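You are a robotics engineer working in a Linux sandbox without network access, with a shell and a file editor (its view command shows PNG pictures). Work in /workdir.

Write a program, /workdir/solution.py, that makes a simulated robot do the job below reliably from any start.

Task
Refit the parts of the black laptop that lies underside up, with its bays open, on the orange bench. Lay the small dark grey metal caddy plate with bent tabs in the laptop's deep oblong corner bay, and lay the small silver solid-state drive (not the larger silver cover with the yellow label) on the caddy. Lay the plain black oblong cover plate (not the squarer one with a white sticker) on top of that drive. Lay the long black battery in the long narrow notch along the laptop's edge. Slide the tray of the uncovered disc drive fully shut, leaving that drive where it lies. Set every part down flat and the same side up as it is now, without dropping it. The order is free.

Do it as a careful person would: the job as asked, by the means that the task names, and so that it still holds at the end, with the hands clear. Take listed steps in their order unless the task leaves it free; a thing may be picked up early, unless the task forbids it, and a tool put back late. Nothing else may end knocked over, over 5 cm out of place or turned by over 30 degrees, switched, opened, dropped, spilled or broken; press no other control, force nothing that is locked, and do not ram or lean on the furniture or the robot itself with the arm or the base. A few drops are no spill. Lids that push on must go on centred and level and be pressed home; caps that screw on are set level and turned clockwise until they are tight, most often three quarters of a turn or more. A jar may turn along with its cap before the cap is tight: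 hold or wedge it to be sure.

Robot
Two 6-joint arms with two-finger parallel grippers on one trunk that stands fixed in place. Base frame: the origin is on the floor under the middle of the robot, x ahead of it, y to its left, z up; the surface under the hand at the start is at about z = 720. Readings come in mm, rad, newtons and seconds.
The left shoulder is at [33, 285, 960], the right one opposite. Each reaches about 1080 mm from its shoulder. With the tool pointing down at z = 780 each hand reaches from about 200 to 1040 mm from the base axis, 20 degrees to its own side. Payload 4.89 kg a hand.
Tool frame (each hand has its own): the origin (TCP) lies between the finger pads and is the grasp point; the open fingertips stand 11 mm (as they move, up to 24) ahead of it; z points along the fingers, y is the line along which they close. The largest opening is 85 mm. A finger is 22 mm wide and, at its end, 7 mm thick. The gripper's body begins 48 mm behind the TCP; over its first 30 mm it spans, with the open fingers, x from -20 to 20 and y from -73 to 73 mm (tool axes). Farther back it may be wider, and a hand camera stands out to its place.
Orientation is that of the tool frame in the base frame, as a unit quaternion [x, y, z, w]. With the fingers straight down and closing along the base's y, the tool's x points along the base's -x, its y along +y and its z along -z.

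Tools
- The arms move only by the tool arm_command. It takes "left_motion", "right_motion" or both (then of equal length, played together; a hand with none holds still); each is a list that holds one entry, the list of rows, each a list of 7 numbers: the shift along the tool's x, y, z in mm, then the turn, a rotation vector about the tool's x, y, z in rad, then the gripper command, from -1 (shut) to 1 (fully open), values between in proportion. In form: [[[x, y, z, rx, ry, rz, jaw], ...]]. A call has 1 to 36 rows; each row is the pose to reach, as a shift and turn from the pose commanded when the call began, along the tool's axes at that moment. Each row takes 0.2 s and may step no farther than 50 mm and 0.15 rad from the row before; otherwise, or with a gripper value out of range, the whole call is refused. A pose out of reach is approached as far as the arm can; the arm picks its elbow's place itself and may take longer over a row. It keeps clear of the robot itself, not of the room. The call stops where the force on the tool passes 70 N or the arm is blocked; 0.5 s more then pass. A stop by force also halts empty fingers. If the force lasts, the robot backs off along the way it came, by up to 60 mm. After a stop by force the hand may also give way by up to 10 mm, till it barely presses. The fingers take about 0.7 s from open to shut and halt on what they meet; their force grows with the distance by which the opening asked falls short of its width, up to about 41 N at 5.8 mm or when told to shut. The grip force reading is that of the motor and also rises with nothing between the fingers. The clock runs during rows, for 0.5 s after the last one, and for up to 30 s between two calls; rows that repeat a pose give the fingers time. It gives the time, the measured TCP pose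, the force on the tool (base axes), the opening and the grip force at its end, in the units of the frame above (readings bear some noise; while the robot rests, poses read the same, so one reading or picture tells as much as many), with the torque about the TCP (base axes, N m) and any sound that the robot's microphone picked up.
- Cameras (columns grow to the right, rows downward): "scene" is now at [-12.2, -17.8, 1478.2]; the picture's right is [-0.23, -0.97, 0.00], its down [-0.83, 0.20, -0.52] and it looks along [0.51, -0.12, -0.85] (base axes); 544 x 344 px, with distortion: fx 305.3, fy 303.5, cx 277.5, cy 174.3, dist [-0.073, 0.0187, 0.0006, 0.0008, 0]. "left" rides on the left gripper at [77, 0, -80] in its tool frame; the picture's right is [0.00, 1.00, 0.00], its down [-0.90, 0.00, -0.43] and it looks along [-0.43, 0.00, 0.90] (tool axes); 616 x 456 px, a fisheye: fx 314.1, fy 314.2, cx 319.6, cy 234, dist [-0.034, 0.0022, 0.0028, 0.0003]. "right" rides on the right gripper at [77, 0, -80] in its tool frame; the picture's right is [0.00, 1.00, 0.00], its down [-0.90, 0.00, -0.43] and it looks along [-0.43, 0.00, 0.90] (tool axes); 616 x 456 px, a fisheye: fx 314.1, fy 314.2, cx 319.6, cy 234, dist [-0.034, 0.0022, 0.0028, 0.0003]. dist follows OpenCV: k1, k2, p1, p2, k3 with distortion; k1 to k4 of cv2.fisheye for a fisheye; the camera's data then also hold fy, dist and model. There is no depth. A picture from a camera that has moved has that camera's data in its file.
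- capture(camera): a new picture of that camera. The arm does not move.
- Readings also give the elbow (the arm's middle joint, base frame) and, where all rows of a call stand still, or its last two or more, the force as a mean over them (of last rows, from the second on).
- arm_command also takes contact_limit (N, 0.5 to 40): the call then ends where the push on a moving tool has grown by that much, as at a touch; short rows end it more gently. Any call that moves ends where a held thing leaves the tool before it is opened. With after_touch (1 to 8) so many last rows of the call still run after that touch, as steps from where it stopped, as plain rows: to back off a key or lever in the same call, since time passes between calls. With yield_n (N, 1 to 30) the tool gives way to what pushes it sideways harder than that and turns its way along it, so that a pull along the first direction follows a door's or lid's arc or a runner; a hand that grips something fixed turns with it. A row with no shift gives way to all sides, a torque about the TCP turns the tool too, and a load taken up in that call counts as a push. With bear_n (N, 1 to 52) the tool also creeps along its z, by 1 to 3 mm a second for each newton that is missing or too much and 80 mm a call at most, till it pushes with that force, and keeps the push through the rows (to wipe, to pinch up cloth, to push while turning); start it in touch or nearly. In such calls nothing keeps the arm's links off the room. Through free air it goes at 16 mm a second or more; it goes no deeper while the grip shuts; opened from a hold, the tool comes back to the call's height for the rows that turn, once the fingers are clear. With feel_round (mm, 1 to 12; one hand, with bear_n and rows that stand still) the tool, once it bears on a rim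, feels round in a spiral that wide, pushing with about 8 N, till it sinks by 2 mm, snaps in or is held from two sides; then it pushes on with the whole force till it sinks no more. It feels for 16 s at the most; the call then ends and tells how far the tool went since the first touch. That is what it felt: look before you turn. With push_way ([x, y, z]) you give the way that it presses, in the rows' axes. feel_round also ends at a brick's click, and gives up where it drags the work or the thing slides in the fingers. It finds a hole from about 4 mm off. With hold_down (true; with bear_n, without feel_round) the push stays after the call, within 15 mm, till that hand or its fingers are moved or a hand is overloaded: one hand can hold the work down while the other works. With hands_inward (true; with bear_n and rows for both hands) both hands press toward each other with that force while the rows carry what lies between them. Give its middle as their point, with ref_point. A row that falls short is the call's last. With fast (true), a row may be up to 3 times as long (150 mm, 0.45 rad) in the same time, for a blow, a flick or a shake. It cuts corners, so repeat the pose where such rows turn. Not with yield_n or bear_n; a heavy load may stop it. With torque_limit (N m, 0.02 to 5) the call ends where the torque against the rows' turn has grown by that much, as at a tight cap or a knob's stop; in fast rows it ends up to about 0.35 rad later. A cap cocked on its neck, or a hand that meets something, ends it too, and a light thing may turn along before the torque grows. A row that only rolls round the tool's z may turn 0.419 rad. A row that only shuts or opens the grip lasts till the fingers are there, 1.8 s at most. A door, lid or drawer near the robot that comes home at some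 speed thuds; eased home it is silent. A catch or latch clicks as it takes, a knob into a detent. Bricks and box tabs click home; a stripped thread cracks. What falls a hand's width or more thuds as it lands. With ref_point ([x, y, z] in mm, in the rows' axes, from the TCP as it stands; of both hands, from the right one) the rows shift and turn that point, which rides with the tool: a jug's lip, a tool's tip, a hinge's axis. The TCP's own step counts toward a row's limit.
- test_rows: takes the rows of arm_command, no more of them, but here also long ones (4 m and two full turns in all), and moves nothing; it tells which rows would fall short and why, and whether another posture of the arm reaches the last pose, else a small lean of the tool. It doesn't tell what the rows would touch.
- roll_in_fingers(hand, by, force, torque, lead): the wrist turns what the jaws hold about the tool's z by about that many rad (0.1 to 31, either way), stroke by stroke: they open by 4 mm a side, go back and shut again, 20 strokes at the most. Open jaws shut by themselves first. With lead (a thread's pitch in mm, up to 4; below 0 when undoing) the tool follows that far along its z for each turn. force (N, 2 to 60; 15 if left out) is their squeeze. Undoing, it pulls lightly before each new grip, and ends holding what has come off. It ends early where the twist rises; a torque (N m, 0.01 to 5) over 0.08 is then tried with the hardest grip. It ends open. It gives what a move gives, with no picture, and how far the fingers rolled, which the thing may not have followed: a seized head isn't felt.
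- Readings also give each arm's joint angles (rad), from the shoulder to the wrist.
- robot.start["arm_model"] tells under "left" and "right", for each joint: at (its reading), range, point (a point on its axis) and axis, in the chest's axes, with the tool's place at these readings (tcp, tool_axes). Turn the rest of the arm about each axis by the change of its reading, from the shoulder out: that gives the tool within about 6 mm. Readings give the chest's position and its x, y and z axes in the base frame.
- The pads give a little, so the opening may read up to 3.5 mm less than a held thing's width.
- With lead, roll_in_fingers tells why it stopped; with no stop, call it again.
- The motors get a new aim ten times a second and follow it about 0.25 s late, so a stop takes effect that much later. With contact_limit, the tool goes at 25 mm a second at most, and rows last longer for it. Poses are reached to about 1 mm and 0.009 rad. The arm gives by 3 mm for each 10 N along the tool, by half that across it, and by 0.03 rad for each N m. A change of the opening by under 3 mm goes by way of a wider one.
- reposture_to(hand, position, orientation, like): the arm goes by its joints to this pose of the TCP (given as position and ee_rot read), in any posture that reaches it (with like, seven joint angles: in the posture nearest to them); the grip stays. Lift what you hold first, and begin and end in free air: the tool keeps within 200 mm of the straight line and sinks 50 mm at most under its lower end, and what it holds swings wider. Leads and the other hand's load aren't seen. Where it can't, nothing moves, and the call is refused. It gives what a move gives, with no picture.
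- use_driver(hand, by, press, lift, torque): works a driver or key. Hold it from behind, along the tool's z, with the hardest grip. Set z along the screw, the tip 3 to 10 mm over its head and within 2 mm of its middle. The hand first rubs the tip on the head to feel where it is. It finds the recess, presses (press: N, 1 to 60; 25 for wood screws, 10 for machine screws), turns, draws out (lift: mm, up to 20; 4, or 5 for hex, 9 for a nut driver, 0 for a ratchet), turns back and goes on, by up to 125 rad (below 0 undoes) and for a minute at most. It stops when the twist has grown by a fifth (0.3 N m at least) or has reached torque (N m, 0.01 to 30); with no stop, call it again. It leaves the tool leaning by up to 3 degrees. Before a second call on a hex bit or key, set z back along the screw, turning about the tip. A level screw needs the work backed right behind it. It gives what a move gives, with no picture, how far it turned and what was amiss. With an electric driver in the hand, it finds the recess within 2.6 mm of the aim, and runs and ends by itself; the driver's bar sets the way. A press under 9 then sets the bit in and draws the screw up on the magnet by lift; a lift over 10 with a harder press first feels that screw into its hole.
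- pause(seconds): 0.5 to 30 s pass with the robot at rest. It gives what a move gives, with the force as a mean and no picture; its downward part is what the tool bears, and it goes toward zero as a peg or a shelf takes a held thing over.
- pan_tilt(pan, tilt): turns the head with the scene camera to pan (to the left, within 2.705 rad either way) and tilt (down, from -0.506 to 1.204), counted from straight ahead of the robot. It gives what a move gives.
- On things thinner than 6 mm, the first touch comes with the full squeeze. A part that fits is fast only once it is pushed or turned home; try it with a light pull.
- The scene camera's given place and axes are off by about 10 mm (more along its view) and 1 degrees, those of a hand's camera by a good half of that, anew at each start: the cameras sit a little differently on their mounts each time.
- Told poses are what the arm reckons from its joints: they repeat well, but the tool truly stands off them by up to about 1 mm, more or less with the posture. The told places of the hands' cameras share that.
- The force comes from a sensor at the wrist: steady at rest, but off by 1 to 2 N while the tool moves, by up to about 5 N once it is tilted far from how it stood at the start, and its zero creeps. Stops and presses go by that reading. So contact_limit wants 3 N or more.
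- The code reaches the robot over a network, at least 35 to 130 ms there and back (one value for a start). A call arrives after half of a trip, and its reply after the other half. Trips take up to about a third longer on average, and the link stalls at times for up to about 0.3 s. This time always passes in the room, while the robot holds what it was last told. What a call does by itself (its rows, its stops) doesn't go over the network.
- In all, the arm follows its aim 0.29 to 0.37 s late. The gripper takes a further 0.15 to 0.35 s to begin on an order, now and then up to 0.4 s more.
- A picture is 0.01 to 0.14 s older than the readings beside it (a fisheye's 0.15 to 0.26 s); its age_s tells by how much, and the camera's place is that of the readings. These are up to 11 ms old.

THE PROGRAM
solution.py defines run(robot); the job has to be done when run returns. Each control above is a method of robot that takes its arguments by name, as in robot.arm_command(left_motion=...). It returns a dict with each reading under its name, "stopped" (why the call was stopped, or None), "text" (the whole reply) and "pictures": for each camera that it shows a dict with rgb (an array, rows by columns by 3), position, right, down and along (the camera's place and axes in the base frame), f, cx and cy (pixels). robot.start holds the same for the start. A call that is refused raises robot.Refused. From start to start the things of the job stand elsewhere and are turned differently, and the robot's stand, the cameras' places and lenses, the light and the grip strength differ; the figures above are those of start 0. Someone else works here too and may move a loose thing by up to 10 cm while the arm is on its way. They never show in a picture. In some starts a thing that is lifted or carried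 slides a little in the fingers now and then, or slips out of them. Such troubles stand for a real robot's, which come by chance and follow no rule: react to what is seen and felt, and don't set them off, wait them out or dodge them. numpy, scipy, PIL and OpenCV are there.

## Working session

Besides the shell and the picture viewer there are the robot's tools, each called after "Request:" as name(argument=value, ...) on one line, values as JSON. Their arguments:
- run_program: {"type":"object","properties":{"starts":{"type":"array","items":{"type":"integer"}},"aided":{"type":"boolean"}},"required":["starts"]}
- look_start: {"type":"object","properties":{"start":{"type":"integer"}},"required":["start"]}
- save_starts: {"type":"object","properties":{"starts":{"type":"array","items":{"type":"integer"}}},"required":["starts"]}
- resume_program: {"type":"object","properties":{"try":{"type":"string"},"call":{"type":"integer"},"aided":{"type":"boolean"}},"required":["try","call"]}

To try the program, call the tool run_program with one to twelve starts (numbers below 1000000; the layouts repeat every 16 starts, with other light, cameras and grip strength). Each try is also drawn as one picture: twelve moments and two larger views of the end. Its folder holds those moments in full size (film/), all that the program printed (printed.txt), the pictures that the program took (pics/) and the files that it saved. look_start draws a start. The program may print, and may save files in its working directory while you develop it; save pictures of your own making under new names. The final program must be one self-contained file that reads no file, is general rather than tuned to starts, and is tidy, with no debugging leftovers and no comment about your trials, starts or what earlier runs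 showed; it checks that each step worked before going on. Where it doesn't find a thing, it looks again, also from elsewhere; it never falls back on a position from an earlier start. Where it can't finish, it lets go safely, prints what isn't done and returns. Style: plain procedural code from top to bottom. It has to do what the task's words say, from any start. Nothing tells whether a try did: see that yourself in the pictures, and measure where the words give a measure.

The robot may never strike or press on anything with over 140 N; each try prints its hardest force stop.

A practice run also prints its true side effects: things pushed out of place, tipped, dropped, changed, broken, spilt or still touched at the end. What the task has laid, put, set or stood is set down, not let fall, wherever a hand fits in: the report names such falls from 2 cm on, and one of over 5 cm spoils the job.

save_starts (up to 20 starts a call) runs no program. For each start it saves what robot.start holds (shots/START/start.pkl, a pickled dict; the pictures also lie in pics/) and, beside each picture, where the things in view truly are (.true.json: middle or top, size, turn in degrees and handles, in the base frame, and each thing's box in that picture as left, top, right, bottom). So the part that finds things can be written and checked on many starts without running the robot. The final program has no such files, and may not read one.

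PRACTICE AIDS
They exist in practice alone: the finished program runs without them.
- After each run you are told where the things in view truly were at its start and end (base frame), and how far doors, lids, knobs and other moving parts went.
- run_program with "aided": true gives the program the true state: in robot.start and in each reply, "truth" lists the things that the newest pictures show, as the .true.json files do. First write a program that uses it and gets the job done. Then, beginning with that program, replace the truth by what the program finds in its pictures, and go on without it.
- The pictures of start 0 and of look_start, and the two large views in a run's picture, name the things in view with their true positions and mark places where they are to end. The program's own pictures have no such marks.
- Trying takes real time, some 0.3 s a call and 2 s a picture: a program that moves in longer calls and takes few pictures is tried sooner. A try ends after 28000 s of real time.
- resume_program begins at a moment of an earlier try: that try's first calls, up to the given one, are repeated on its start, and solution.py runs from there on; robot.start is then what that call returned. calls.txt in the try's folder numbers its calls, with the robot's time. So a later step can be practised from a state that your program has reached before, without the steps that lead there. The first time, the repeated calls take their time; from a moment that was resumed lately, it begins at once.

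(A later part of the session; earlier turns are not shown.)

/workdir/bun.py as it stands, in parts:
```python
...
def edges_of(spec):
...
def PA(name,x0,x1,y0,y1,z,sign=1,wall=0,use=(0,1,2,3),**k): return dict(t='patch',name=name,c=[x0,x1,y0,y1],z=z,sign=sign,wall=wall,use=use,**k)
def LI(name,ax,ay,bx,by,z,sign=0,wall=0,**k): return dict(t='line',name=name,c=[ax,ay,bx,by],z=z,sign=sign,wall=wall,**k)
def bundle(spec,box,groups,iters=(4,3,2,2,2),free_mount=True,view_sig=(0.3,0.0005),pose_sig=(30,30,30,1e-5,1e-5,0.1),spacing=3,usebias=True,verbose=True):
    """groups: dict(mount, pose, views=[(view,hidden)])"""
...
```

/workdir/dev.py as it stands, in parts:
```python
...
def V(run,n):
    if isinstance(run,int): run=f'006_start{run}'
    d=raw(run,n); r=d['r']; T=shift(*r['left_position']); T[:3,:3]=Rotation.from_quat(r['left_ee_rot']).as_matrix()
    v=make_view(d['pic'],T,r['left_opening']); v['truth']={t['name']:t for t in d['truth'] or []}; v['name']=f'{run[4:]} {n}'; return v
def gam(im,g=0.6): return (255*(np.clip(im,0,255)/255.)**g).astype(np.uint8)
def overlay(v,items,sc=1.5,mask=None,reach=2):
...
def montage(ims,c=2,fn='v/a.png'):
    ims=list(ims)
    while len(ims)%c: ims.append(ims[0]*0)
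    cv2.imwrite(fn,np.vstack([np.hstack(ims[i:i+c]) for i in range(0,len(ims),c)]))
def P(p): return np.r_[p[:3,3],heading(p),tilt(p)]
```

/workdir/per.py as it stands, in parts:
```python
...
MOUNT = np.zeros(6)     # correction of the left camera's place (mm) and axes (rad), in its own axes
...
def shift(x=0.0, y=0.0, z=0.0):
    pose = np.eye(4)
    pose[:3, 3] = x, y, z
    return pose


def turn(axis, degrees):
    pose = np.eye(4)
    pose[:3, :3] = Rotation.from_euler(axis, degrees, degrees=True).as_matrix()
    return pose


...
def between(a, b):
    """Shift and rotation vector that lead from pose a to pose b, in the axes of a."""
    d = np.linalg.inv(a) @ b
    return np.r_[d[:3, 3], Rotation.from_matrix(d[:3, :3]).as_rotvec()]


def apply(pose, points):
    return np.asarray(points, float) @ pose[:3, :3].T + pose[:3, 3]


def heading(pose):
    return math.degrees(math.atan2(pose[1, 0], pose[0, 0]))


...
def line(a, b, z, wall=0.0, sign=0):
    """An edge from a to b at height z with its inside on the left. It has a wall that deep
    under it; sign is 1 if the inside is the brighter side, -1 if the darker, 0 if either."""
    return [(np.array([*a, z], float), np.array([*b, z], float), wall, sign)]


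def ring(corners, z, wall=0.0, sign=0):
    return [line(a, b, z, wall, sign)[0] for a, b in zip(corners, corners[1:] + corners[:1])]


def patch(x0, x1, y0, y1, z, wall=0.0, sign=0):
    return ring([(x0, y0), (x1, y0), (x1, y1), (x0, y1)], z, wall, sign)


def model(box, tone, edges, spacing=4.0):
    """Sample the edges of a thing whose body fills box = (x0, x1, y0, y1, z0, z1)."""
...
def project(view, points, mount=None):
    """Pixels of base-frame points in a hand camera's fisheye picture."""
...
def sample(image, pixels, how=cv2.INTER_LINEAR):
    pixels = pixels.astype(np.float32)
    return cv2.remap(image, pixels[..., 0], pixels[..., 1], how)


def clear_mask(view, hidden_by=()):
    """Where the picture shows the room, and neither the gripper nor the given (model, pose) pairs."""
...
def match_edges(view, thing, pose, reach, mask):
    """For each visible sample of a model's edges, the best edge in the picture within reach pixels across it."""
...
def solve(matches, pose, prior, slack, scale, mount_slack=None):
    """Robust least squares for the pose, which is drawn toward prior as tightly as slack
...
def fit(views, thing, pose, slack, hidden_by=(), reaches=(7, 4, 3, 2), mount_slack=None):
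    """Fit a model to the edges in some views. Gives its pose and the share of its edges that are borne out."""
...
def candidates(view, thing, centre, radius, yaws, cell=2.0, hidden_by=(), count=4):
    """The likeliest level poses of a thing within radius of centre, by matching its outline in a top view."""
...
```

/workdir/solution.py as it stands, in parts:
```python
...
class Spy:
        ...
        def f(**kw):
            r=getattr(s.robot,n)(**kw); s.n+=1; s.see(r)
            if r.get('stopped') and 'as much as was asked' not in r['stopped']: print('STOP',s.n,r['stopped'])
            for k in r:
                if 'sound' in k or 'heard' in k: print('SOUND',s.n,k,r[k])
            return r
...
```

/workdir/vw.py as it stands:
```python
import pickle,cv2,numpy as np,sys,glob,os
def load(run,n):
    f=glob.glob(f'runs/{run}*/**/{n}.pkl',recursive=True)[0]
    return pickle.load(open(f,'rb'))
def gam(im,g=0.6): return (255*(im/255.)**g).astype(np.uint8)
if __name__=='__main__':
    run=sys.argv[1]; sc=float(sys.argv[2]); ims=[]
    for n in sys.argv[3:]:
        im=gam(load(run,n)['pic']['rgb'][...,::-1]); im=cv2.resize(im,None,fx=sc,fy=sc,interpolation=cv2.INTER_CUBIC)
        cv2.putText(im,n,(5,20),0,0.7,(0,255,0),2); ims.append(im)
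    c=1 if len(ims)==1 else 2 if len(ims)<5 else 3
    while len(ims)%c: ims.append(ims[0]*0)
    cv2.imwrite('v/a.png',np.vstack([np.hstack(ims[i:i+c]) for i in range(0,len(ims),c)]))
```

```bash
cd /workdir; cat > mods.py <<'EOF'
from per import *
LAPTOP = model((-66.5, 267, -179.6, 48.2, -32, 0), "grey", [
    *line((266, 48.2), (-66, 48.2), -0.5, 29), *line((-66.5, 48), (-66.5, -88), 0, 30),
    *line((267, -178), (267, -108), 0, 30), *line((-62, -179.3), (10, -179.3), -0.5, 26),
    *line((224, -179.4), (265, -179.4), -0.9, 27), *line((30, -179.9), (205, -179.9), -17.3),
    *line((221, -129.5), (16, -129.5), 0.5, sign=-1), *line((-57.3, 39), (-57.3, -39), 0, sign=-1),
    *line((56.6, -41), (56.6, -106), 0.5, sign=-1),
    *[edge for x in (-27.2, 2.8, 32.8) for edge in ring([(x, 38), (x, 26.5), (x + 11.7, 26.5), (x + 11.7, 38)], -11.7, sign=1)[:3]],
    *patch(-49.2, -42.5, 18.6, 30.2, -8.6, sign=1), *patch(-55.2, -45.5, -5.5, 6.2, -3.5, sign=1),
    *line((66.7, -12), (66.7, 1), -4.3, sign=1), *patch(76.9, 81.7, 3.4, 19.2, -2.5, sign=1),
    *patch(87, 102.4, -30.4, -24, -2.8, sign=1), *patch(58.9, 65.6, -32.5, -22.8, -3.5, sign=1),
    *patch(83.1, 93.4, -96.2, -44.3, -3.8, sign=1), *patch(105.9, 111.7, -105.7, -34.8, -1.6, sign=1),
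    *line((101.3, -37), (101.3, -98), -4.8, sign=1)])
EOF
cat > t6.py <<'EOF'
from dev import *
from mods import *
import time
def calibrate(vs,verbose=True):
    per.MOUNT[:]=0; ms=[]; pose=None
    for v in vs:
        if pose is None: c=candidates(v,LAPTOP,np.array([680,0,752.]),250,range(0,360,3),cell=3)
        else: c=candidates(v,LAPTOP,pose[:3,3],30,heading(pose)+np.array([-2,0,2]),cell=1.5,count=3)
        fs=[fit([v],LAPTOP,x[0],[10,10,10,1,1,3],reaches=(10,6,4,2)) for x in c]
        p,q=max(fs,key=lambda a:a[1])
        if verbose: print('  ',P(p),[round(float(f[1]),2) for f in fs],[round(float(x[1]),2) for x in c])
        ms.append(match_edges(v,LAPTOP,p,2,clear_mask(v)))
        if pose is None: level=shift(*p[:3,3])@turn('z',heading(p)); pose=p
        for k in (10,2): pose=solve(ms,pose,level,[30,30,30,0.1,0.1,3],k,[8,8,8,1,1,1])
    return fit(vs,LAPTOP,shift(*pose[:3,3])@turn('z',heading(pose)),[30,30,30,0.1,0.1,3],reaches=(3,2),mount_slack=[8,8,8,1,1,1])
if __name__=='__main__':
  out={}
  for s in range(16,24):
    t=time.time(); vs=[V(s,f'cal{i}') for i in range(5)]
    p,q=calibrate(vs,s in(16,22))
    print(s,vs[0]['truth']['laptop disk bay']['top'],P(p),round(q,2),per.MOUNT[:3],per.MOUNT[3:]*1000,round(time.time()-t,1))
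    out[s]=(per.MOUNT.copy(),p)
  p,q=calibrate([V('003_start0',n) for n in 'lap1 lap2 bay bay2 bay3 bay4 bbay bbay2 bbay3 bbay4'.split()],False)
  print(0,P(p),round(q,2),per.MOUNT[:3],per.MOUNT[3:]*1000); out[0]=(per.MOUNT.copy(),p)
  pickle.dump(out,open('cal.pkl','wb'))
EOF
python3 t6.py; python3 - <<'EOF'
from dev import *
for n in ('cad_far','ssd_far','cov_far','bat_far','cal3'):
    v=V(18,n)
    for k,t in v['truth'].items():
        if any(w in k for w in ('caddy','solid','service','battery','disc','optical')) and n=='cal3' or k in dict(cad_far=['disk caddy'],ssd_far=['solid-state drive'],cov_far=['service cover'],bat_far=['laptop battery'],cal3=[])[n]: print(n,{a:b for a,b in t.items() if a!='box'})
EOF
```

```text
   [639.89 -75.82 768.71  94.8    0.55] [0.78, 0.49, 0.43, 0.44] [1.03, 0.98, 0.95, 0.94]
   [641.05 -77.34 768.86  94.84   0.07] [0.81, 0.42, 0.38] [0.91, 0.76, 0.69]
   [635.13 -75.28 768.92  94.8    0.2 ] [0.74, 0.39, 0.32] [0.74, 0.63, 0.56]
   [640.77 -75.74 753.54  95.35   0.08] [0.75, 0.75, 0.75] [1.17, 0.84, 0.84]
   [639.61 -75.78 751.23  95.12   0.21] [0.79, 0.29, 0.47] [0.74, 0.56, 0.55]
16 [640.0, -74.0, 739.0] [639.77 -75.68 751.3   95.12   0.04] 0.77 [ 0.52 -5.5  17.02] [ 5.61 -0.58 -6.01] 3.2
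17 [590.0, -124.0, 739.0] [ 589.88 -125.11  752.01   95.13    0.07] 0.74 [-4.56 -2.87  2.51] [-1.56 -1.17 -1.51] 3.1
18 [640.0, -74.0, 739.0] [639.16 -75.71 751.33  95.02   0.02] 0.78 [-0.75  3.24  0.32] [  6.31   5.78 -19.38] 3.3
19 [640.0, -124.0, 739.0] [ 639.13 -126.44  753.07   95.3     0.08] 0.79 [-4.03 -4.54  1.85] [ 3.83 -5.43 -2.4 ] 3.2
20 [590.0, -74.0, 739.0] [588.92 -75.49 751.98  95.33   0.02] 0.78 [ 2.24 -0.43 -1.46] [5.31 2.43 5.29] 3.1
21 [640.0, -74.0, 739.0] [639.45 -76.15 750.74  95.06   0.02] 0.8 [ 2.58  2.12 -0.19] [ 6.78 -2.36 -1.13] 3.0
   [634.4  -74.81 746.1   95.32   0.92] [0.76, 0.76, 0.47, 0.43] [1.06, 0.94, 0.93, 0.88]
   [637.99 -75.32 746.06  95.26   0.37] [0.79, 0.41, 0.38] [0.93, 0.79, 0.69]
   [639.75 -75.28 746.37  95.14   0.16] [0.75, 0.35, 0.42] [0.79, 0.68, 0.59]
   [638.35 -75.58 753.16  95.08   0.09] [0.73, 0.73, 0.73] [1.11, 0.83, 0.8]
   [638.48 -75.84 752.14  95.07   0.13] [0.77, 0.49, 0.27] [0.75, 0.61, 0.58]
22 [640.0, -74.0, 739.0] [638.62 -75.77 752.1   95.22   0.05] 0.76 [-1.41  2.35 -5.05] [-12.15  -0.06   0.89] 2.9
23 [590.0, -74.0, 739.0] [589.42 -75.72 749.23  95.15   0.07] 0.76 [ 8.83 -8.93  1.31] [10.53  9.34  1.32] 3.8
0 [640.35 -75.25 749.41  95.08   0.07] 0.74 [ 1.11 -6.    3.89] [-11.05  -1.16   2.83]
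cad_far {'name': 'disk caddy', 'centre': [350.0, 262.0, 723.0], 'size': [74.0, 94.0, 6.0], 'yaw': -89.0, 'tilt': 0, 'foot_top_z': [720.0, 725.0]}
ssd_far {'name': 'solid-state drive', 'centre': [948.0, 83.0, 747.0], 'size': [70.0, 100.0, 7.0], 'yaw': -103.0, 'tilt': 6, 'foot_top_z': [738.0, 757.0]}
cov_far {'name': 'service cover', 'centre': [286.0, -199.0, 721.0], 'size': [76.0, 144.0, 3.0], 'yaw': 152.0, 'tilt': 0, 'foot_top_z': [720.0, 723.0]}
bat_far {'name': 'laptop battery', 'centre': [399.0, -225.0, 730.0], 'size': [204.0, 48.0, 20.0], 'yaw': -93.0, 'tilt': 0, 'foot_top_z': [720.0, 740.0]}
cal3 {'name': 'disk caddy', 'centre': [350.0, 262.0, 723.0], 'size': [74.0, 94.0, 6.0], 'yaw': -89.0, 'tilt': 0, 'foot_top_z': [720.0, 725.0]}
cal3 {'name': 'solid-state drive', 'centre': [948.0, 83.0, 747.0], 'size': [70.0, 100.0, 7.0], 'yaw': -103.0, 'tilt': 6, 'foot_top_z': [738.0, 757.0]}
cal3 {'name': 'laptop battery', 'centre': [399.0, -225.0, 730.0], 'size': [204.0, 48.0, 20.0], 'yaw': -93.0, 'tilt': 0, 'foot_top_z': [720.0, 740.0]}
cal3 {'name': 'laptop battery bay', 'top': [783.0, 56.0, 735.0], 'size': [208.0, 50.0], 'yaw': -85.0}
cal3 {'name': 'service cover', 'centre': [286.0, -199.0, 721.0], 'size': [76.0, 144.0, 3.0], 'yaw': 152.0, 'tilt': 0, 'foot_top_z': [720.0, 723.0]}
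cal3 {'name': 'disc tray', 'centre': [653.0, 189.0, 756.0], 'moves': 'slides', 'axis': [-0.09, 1.0, 0.0], 'now': 60.0, 'shut_open': [0.0, 95.0]}
cal3 {'name': 'disc drive', 'centre': [660.0, 110.0, 758.0], 'size': [128.0, 128.0, 11.0], 'yaw': -85.0, 'tilt': 0, 'foot_top_z': [752.0, 763.0]}
```

```bash
cd /workdir; cat > t7.py <<'EOF'
from dev import *
cal=pickle.load(open('cal.pkl','rb'))
R=dict(cad=('disk caddy',47,37,5.5,90),ssd=('solid-state drive',50,35,7,90),cov=('service cover',72,38,3,90),bat=('laptop battery',102,24,20,0))
def ortho(sets,x0,x1,y0,y1,z,sc):
    xs=np.arange(x0,x1,1/sc)+0.5/sc; ys=np.arange(y1,y0,-1/sc)-0.5/sc
    X,Y=np.meshgrid(xs,ys); acc=0; W=0
    for m,v,p in sets:
        per.MOUNT[:]=m
        px=project(v,apply(p,np.dstack([X,Y,0*X+z])))
        w=sample(clear_mask(v),px,cv2.INTER_NEAREST)[...,None]*1.0+1e-3
        acc=acc+w*sample(v['rgb'].astype(np.float32),px,cv2.INTER_CUBIC); W=W+w
    im=np.ascontiguousarray(gam((acc/W)[...,::-1],0.6))
    for x in range(int(np.ceil(x0/10))*10,x1,10):
        cv2.putText(im,str(x),(int((x-x0)*sc)-10,12),0,0.35,(0,255,255))
        for y in range(int(np.ceil(y0/10))*10,y1,10): cv2.circle(im,(int((x-x0)*sc),int((y1-y)*sc)),1,(0,0,255),-1)
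    for y in range(int(np.ceil(y0/10))*10,y1,10): cv2.putText(im,str(y),(0,int((y1-y)*sc)+4),0,0.35,(0,255,255))
    return im
if __name__=='__main__':
  init={}; ims=[]
  for k,(name,a,b,h,dy) in R.items():
    M=model((-a,a,-b,b,-h,0),'grey',patch(-a,a,-b,b,0,h) if k!='bat' else line((-a,-b),(a,-b),0,h)+line((a,-b),(a,16),0,h)+line((-a,16),(-a,-b),0,h)+line((-65,16),(-a,16),0,h)+line((95,24),(-58,24),-6,14)); sets=[]
    for s in range(16,24):
        try: vs=[V(s,k+'_far'),V(s,k+'_near')]
        except IndexError: continue
        per.MOUNT[:]=cal[s][0]; t=vs[0]['truth'][name]
        p0=shift(*t['centre'])@shift(0,0,h/2)@turn('z',t['yaw']+dy)
        if k=='ssd': p0=p0@turn('y',4)@turn('x',4)
        p,q=fit(vs,M,p0,[3,3,3,3,3,2],reaches=(10,6,4,3,2)); print(k,s,P(p)-np.r_[P(p0)[:4],0],t['tilt'],round(q,2)); init[k,s]=p
        sets.append((cal[s][0],vs[0],p))
    ims.append(ortho(sets,-112,112,-50,50,0,4))
  pickle.dump(init,open('init.pkl','wb')); montage(ims,2)
EOF
python3 t7.py
```

```text
cad 16 [ 0.02 -1.45 -0.65 -0.29  4.17] 4 0.72
cad 17 [ 1.7  -0.72 -1.55 -0.21  0.34] 0 0.57
cad 18 [ 1.44 -0.2  -1.3  -0.45  0.62] 0 0.64
cad 19 [-1.23 -1.71  0.22  0.38  0.65] 0 0.69
cad 20 [-0.65 -1.14 -0.44 -0.18  0.84] 0 0.64
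cad 21 [-0.48 -1.88 -1.71  0.2   0.38] 0 0.72
cad 22 [-1.09 -0.92 -0.38 -0.27  0.66] 0 0.66
cad 23 [ 1.56  0.89 -3.59  0.33  1.1 ] 0 0.69
ssd 16 [ 2.03 -0.23 -1.08 -0.14  5.87] 6 0.67
ssd 17 [ 2.21  0.85 -1.03 -0.11  6.39] 6 0.62
ssd 18 [ 1.13 -0.6  -1.75 -0.47  6.31] 6 0.66
ssd 19 [ 0.81 -0.93  0.32 -0.25  6.13] 6 0.64
ssd 20 [ 0.44  0.19 -1.36 -0.2   6.39] 6 0.67
ssd 21 [ 1.66 -1.04 -2.52 -0.46  6.47] 6 0.68
ssd 22 [ 4.1  -1.05 -2.12 -0.71  6.94] 6 0.56
ssd 23 [ 2.06 -0.9  -3.67 -0.12  6.47] 6 0.66
cov 16 [0.42 0.07 0.12 0.09 0.48] 0 0.84
cov 17 [ 0.53  0.12  0.84 -0.05  0.4 ] 0 0.79
cov 18 [-0.3   0.11  0.39  0.25  0.09] 0 0.81
cov 19 [-0.51 -0.16  2.45  0.57  0.11] 0 0.84
cov 20 [-0.87 -0.03  0.82  0.42  0.17] 0 0.83
cov 21 [-0.34 -0.53 -0.15  0.09  0.1 ] 0 0.83
cov 22 [-1.01  0.34  1.16  0.14  0.06] 0 0.75
cov 23 [-0.09 -0.29 -1.52 -0.07  0.78] 0 0.8
bat 16 [-0.32 -0.33 -2.47  0.58  1.11] 0 0.76
bat 17 [ 1.46 -0.7  -0.77 -0.03  1.29] 0 0.76
bat 18 [ 0.68 -1.02 -1.64 -0.46  2.68] 0 0.77
bat 21 [ 0.71 -1.3  -3.6  -0.5   1.19] 0 0.74
bat 22 [-1.44 -0.32 -1.78  0.62  0.75] 0 0.73
bat 23 [ 0.97 -1.13 -2.17  0.03  4.32] 0 0.72
```

View /workdir/v/a.png

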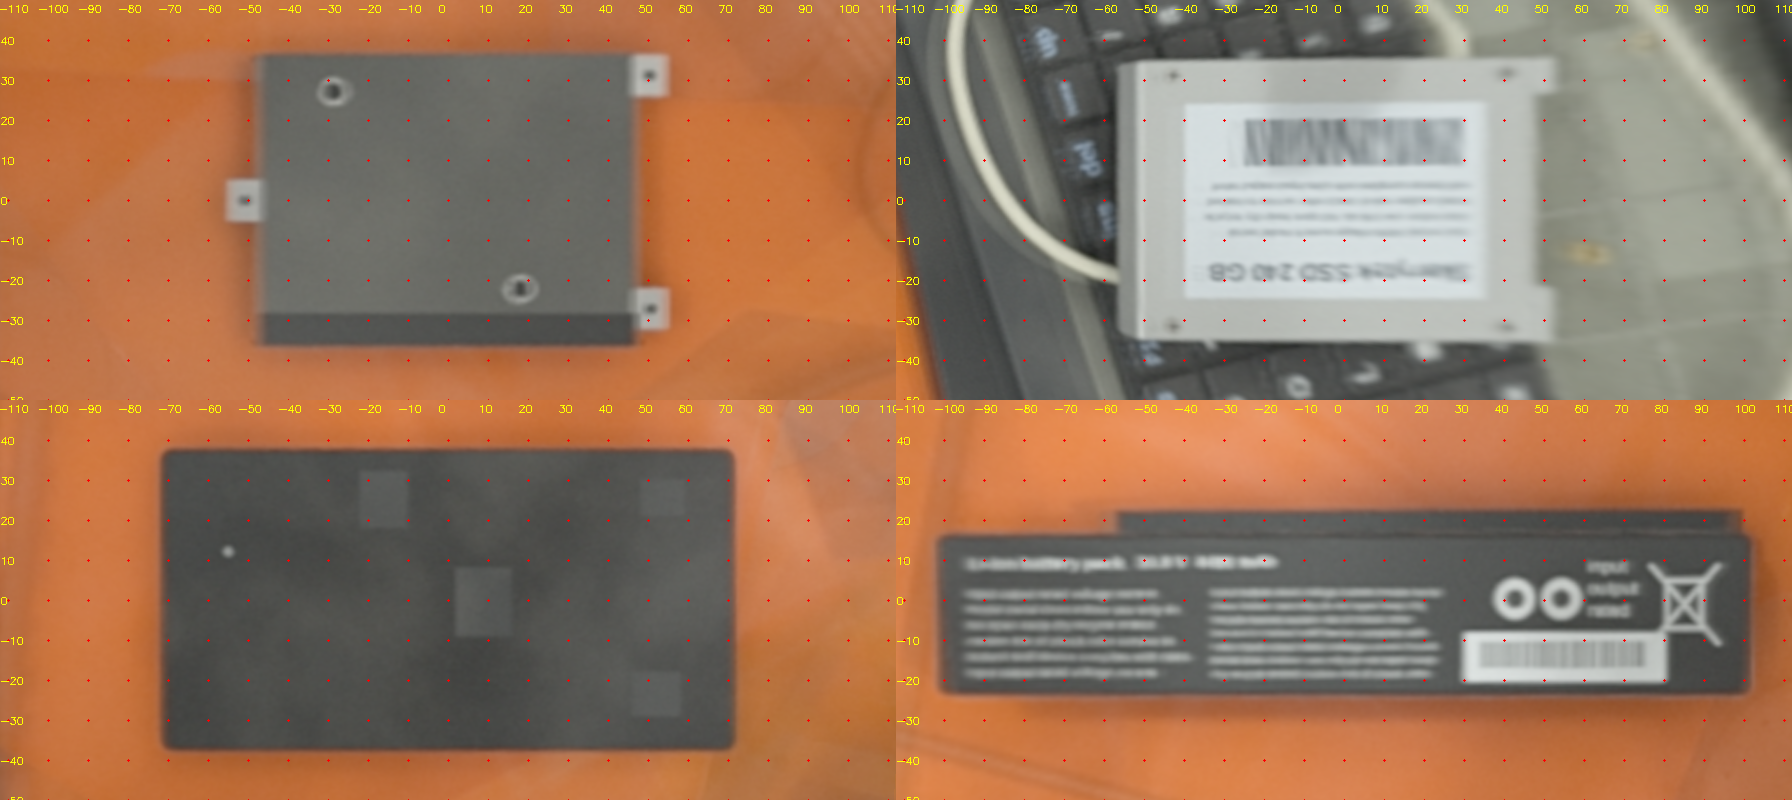

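```bash
cd /workdir; cat > t8.py <<'EOF'
from bun import *
cal=pickle.load(open('cal.pkl','rb')); init=pickle.load(open('init.pkl','rb'))
SP=dict(
cad=([LI('side1',-46,-37,46,-37,0,0,5.5,fz=1,fw=0,fix=(0,)),LI('side2',46,37,-46,37,0,0,5.5,fz=1,fix=(0,)),LI('end2',47,-20,47,24,0,0,0,fz=1,fix=(0,)),LI('end1a',-47,36,-47,7,0,fz=1),LI('end1b',-47,-7,-47,-36,0,fz=1),
  LI('strip',-46,-28,46,-28,0,1,fz=1),PA('tab1',-55.5,-46.3,-5,5.5,0,0),PA('tab2',46.3,55.5,26,36.5,0,0),PA('tab3',46.3,55.5,-32,-21.5,0,0)],(-55,55,-37,37,-5.5,0)),
ssd=([LI('side1',-48,-35,48,-35,0,0,7,fz=1,fw=1,fix=(0,)),LI('side2',48,35,-48,35,0,0,7,fz=1,fw=1,fix=(0,)),LI('end',-50,33,-50,-33,0,0,7,fz=1,fw=1,fix=(0,)),LI('conn',47,-20,47,25,0,0,fz=1),
  LI('ear1',52,-34,52,-23,0,0,7,fw=1),LI('ear2',52,28,52,35,0,0,7,fw=1),PA('label',-40,36.5,-24.3,24.5,0,1,fz=1)],(-50,50,-35,35,-7,0)),
cov=([PA('all',-72,72,-38,38,0,0,3,fz=1)],(-72,72,-38,38,-3,0)),
bat=([LI('side1',-99,-24,99,-24,0,0,20,fz=1,fw=1,fix=(0,)),LI('end1',102,-22,102,14,0,0,20,fz=1,fw=1,fix=(0,)),LI('end2',-102,14,-102,-22,0,0,20,fz=1,fw=1),LI('side2',-68,16,-99,16,0,0,20,fz=1,fw=1),LI('ledge',94,24,-56,24,-6,0,14),
  PA('label',30.3,81,-20.3,-7.8,0,1,fz=1)],(-102,102,-24,24,-20,0)))
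import sys
ims=[]
for k in sys.argv[1:]:
    spec,box=SP[k]; groups=[]
    M=model(box,'grey',edges_of(spec)[0],3)
    for s in range(16,24):
        if (k,s) not in init: continue
        groups.append(dict(s=s,mount=cal[s][0].copy(),pose=init[k,s],views=[(V(s,k+'_'+n),[]) for n in ('far','near')]))
        if s==16 and k=='cad': continue
        v=V(s,k+'_held'); per.MOUNT[:]=cal[s][0]; near=V(s,k+'_near')
        best=max((fit([v],M,shift(*(v['tool'][:3,3]-near['tool'][:3,3]))@shift(0,0,dz)@init[k,s],[5,5,8,3,3,2],reaches=(14,8,4,3,2)) for dz in range(10,70,8)),key=lambda a:a[1])
        print(s,'held',round(best[1],2),between(v['tool']@turn('y',180),best[0])[:3])
        if best[1]>0.55: groups.append(dict(s=s,mount=cal[s][0].copy(),pose=best[0],views=[(v,[])]))
    if k in('cad','ssd'):
        per.MOUNT[:]=cal[0][0]; vs=[V('003_start0',k+n) for n in ('','2','3','4')]
        p,q=fit(vs,M,init[k,16],[3,3,3,3,3,2],reaches=(10,6,4,3,2)); print('s0',q)
        groups.append(dict(s=0,mount=cal[0][0].copy(),pose=p,views=[(v,[]) for v in vs]))
    M=bundle(spec,box,groups,iters=(4,3,3,2,2,2),free_mount=False,pose_sig=(3,3,3,.05,.05,.05),usebias=False,verbose=False,view_sig=(0.4,0.001))
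    for g in groups:
        if len(g['views'])>1: print(g['s'],P(g['pose']))
    for g,j in ((groups[3],0),(groups[3],1),(groups[4],0)):
        per.MOUNT[:]=g['mount']; v=g['views'][min(j,len(g['views'])-1)][0]; ims.append(overlay(v,[(M,g['pose'])],1.3)[60:560,130:680])
montage(ims,3)
EOF
python3 t8.py cad ssd; cp v/a.png v/b.png;  python3 t8.py cov bat
```

```text
17 held 0.55 [ -0.27   0.44 -11.07]
18 held 0.68 [  0.09  -0.18 -10.21]
19 held 0.63 [ 0.09  0.59 -9.5 ]
20 held 0.64 [-0.54 -0.45 -9.94]
21 held 0.67 [  0.15   0.23 -11.11]
22 held 0.63 [ 0.79 -0.35 -9.24]
23 held 0.68 [ -0.28  -0.39 -12.72]
s0 0.6544385881596719
side1      [-46. -37.  46. -37.] z -0.00 w 6.2 | 0.11/0.76
side2      [ 46.  37. -46.  37.] z -0.00 w 4.3 | 0.09/0.75
end2       [ 47. -20.  47.  24.] z 0.00 w 0.0 | 0.12/0.68
end1a      [-47.94  36.   -47.94   7.  ] z 0.00 w 0.0 | 0.14/0.72
end1b      [-47.87  -7.   -47.87 -36.  ] z -0.00 w 0.0 | 0.15/0.71
strip      [-46.   -28.27  46.   -28.27] z 0.00 w 0.0 | 0.15/0.58
tab1       [-54.8  -46.8   -5.02   4.94] z 0.21 w 0.0 | 0.18/0.75 0.16/0.78 0.20/0.76 0.24/0.70
tab2       [45.82 53.82 26.17 36.16] z 0.26 w 0.0 | 0.19/0.74 0.21/0.73 0.18/0.71 0.14/0.81
tab3       [ 45.93  53.9  -32.18 -22.22] z 0.18 w 0.0 | 0.14/0.74 0.16/0.72 0.17/0.72 0.20/0.54
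16 [265.91   8.9  722.04  92.67   4.42]
17 [275.36  14.48 724.36 -37.17   0.37]
18 [351.13 261.82 724.4    0.55   0.03]
19 [ 310.17  160.63  725.9  -127.6     0.32]
20 [275.35 124.09 725.18  94.83   0.02]
21 [375.16  66.29 724.04  58.2    0.23]
22 [ 309.99   76.44  725.42 -118.31    0.13]
23 [375.9  216.33 722.37  32.38   0.07]
0 [266.17   8.79 720.33  92.57   4.53]
16 held 0.53 [  0.28  -0.29 -13.49]
17 held 0.59 [  3.27   0.25 -14.38]
18 held 0.66 [  2.04   0.04 -14.76]
19 held 0.57 [  1.04  -0.39 -11.78]
20 held 0.69 [  2.12  -0.12 -13.54]
21 held 0.7 [  3.27   0.17 -14.92]
22 held 0.65 [  1.41  -0.46 -13.22]
23 held 0.67 [  2.57  -0.47 -16.36]
s0 0.41351439522916883
side1      [-48. -35.  48. -35.] z -0.00 w 7.0 | 0.12/0.77
side2      [ 48.  35. -48.  35.] z -0.00 w 7.0 | 0.15/0.74
end        [-50.  33. -50. -33.] z 0.00 w 7.0 | 0.15/0.70
conn       [ 44.89 -20.    44.89  25.  ] z -0.00 w 0.0 | 0.16/0.76
ear1       [ 49.52 -34.    49.52 -23.  ] z -0.07 w 7.0 | 0.14/0.72
ear2       [49.6 28.  49.6 35. ] z -0.06 w 7.0 | 0.17/0.76
label      [-39.52  33.6  -24.6   24.39] z 0.00 w 0.0 | 0.13/0.63 0.25/0.56 0.19/0.62 0.16/0.55
16 [950.2   82.75 749.29 -13.13   5.65]
17 [900.83  33.69 749.77 -13.2    5.47]
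18 [949.68  82.24 749.1  -13.28   5.55]
19 [949.37  31.92 751.13 -13.11   5.41]
20 [899.01  83.03 749.57 -13.03   5.58]
21 [950.27  81.78 748.33 -13.24   5.64]
22 [952.62  81.82 748.72 -13.27   6.14]
23 [900.61  81.85 747.08 -13.19   5.7 ]
0 [953.3   82.76 746.71 -13.26   6.18]
16 held 0.8 [ -0.46   0.19 -11.97]
17 held 0.82 [ -0.21   0.69 -13.27]
18 held 0.84 [ -0.7    0.2  -12.47]
19 held 0.88 [ -0.42   0.16 -11.77]
20 held 0.77 [ -0.49   0.48 -12.42]
21 held 0.83 [  0.01   0.   -12.96]
22 held 0.7 [ -0.75  -0.17 -11.32]
23 held 0.83 [  0.46   0.79 -14.78]
all        [-72.25  72.25 -38.16  38.18] z -0.00 w 1.9 | 0.08/0.80 0.09/0.82 0.08/0.81 0.08/0.83
16 [ 344.36 -287.12  722.19 -109.9     0.12]
17 [ 375.67 -347.77  722.89   29.95    0.23]
18 [ 285.59 -199.05  722.38 -117.75    0.06]
19 [ 308.69 -298.11  724.41 -167.43    0.28]
20 [ 344.35 -319.02  722.86  176.42    0.1 ]
21 [ 405.91 -286.5   721.78 -173.91    0.05]
22 [ 433.07 -314.87  723.21  -58.86    0.14]
23 [ 347.01 -267.4   720.22   90.95    0.08]
16 held 0.8 [  0.89  -2.99 -19.86]Traceback (most recent call last):
  File "/workdir/t8.py", line 20, in <module>
    v=V(s,k+'_held'); per.MOUNT[:]=cal[s][0]; near=V(s,k+'_near')
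  File "/workdir/dev.py", line 9, in V
    d=raw(run,n); r=d['r']; T=shift(*r['left_position']); T[:3,:3]=Rotation.from_quat(r['left_ee_rot']).as_matrix()
  File "/workdir/dev.py", line 6, in raw
    def raw(run,n): return pickle.load(open(glob.glob(f'runs/{run}/{n}.pkl')[0],'rb'))
                                            ~~~~~~~~~~~~~~~~~~~~~~~~~~~~~~~~^^^
IndexError: list index out of range
```

View /workdir/v/b.png

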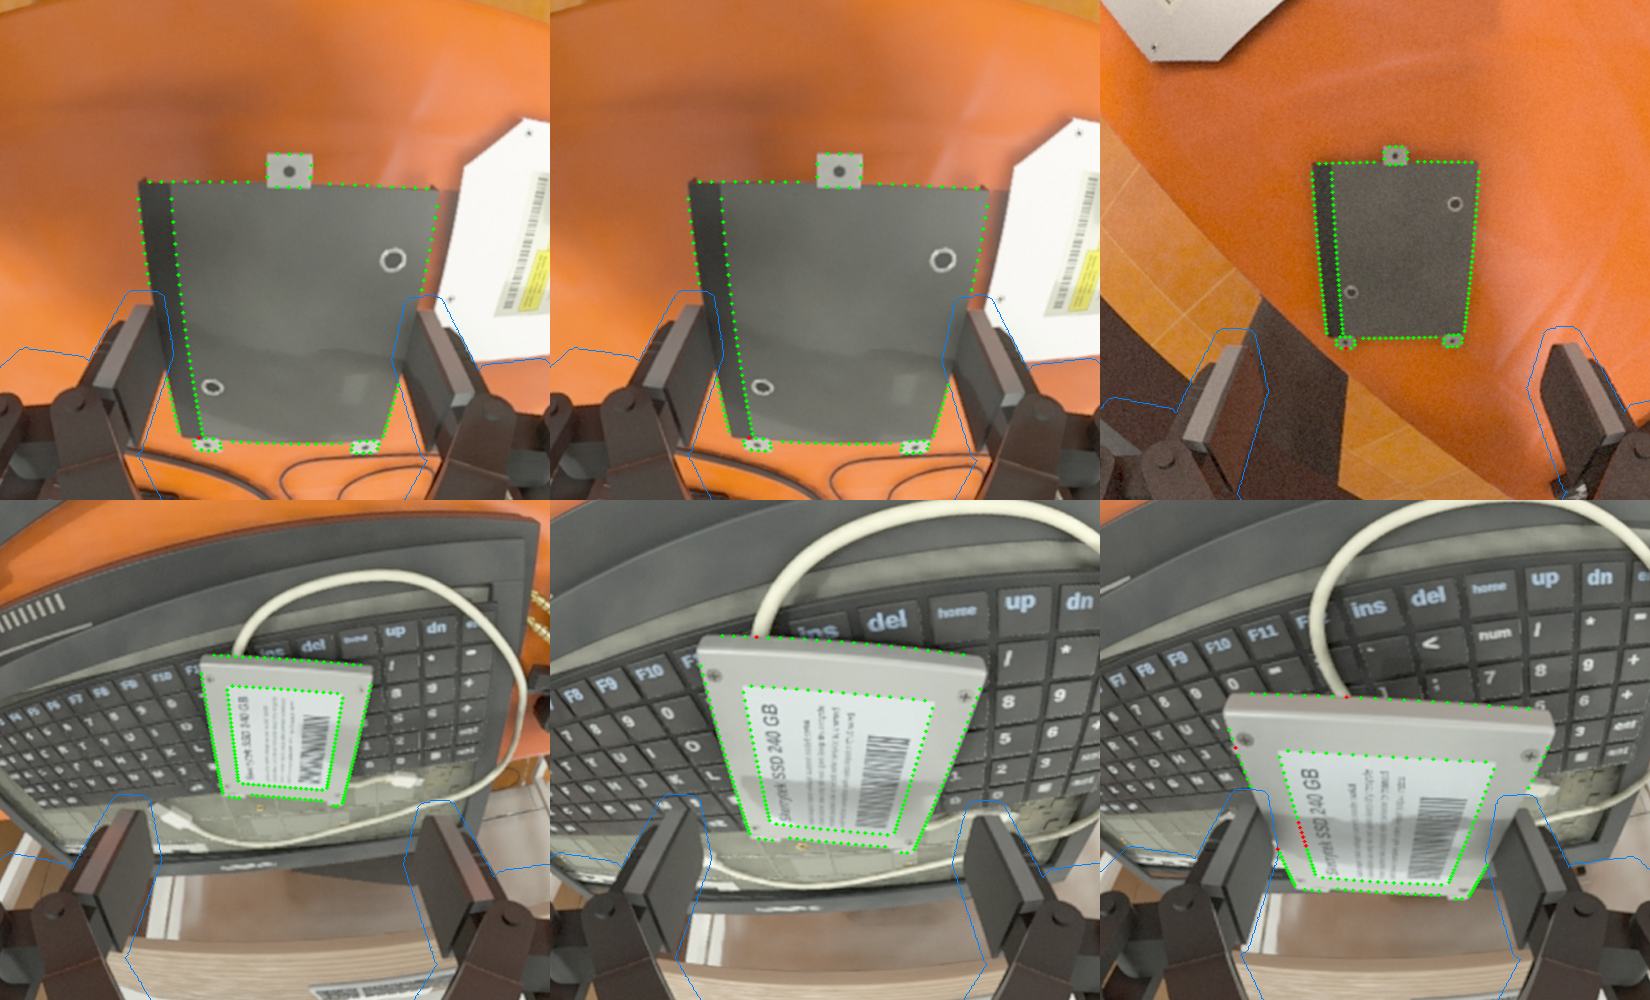

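```bash
cd /workdir; sed -i "s/if s==16 and k=='cad': continue/if (s==16 and k=='cad') or (s==17 and k=='bat'): continue/" t8.py; python3 t8.py bat | cut -c1-120; cat > t9.py <<'EOF'
from t7 import *
sets=lambda names:[(cal[s][0],V(s,n),cal[s][1]) for s in range(16,24) for n in names]
a=ortho(sets(['cal0','cal2','cal3']),105,325,-115,45,5.5,4); b=ortho(sets(['cal0','cal2','cal3']),105,325,-115,45,11,4)
c=ortho(sets(['cal3']),105,325,-115,45,5.5,4); d=ortho(sets(['cal0']),105,325,-115,45,5.5,4)
montage([a,b,c,d],2,'v/b.png')
EOF
python3 t9.py; python3 vw.py 003_start0 1.4 tray tray2 tray3 tray4; cp v/a.png v/c.png; ls runs/005_start1
```

```text
16 held 0.8 [  0.89  -2.99 -19.86]
18 held 0.77 [  1.73   4.   -17.89]
21 held 0.81 [  0.75  -3.77 -19.53]
22 held 0.71 [ -0.23  -3.52 -19.18]
23 held 0.67 [  1.04  -4.09 -20.11]
side1      [-99. -24.  99. -24.] z -0.00 w 20.0 | 0.18/0.76
end1       [102. -22. 102.  14.] z -0.00 w 20.0 | 0.10/0.76
end2       [-101.54   14.   -101.54  -22.  ] z -0.00 w 20.0 | 0.09/0.79
side2      [-68.    16.76 -99.    16.76] z -0.00 w 20.0 | 0.21/0.82
ledge      [ 94.    23.48 -56.    23.48] z -5.46 w 14.0 | 0.10/0.80
label      [ 30.09  80.4  -20.4   -8.27] z 0.00 w 0.0 | 0.19/0.88 0.29/0.61 0.12/0.87 0.23/0.56
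16 [415.63 -76.5  738.15  98.57   0.29]
17 [381.44 -63.05 739.1  -89.89   0.43]
18 [ 399.57 -225.22  738.12  -93.35    0.15]
21 [ 334.82 -100.27  737.06 -159.47    0.26]
22 [446.51 -27.55 739.06 104.61   0.35]
23 [ 346.76  -94.04  736.29 -165.88    0.72]
b0.pkl
b1.pkl
b2.pkl
c0.pkl
c1.pkl
c2.pkl
calls.txt
film
film.png
pics
printed.txt
s0.pkl
s1.pkl
s2.pkl
solution.py
t.pkl
v0.pkl
v1.pkl
v2.pkl
```

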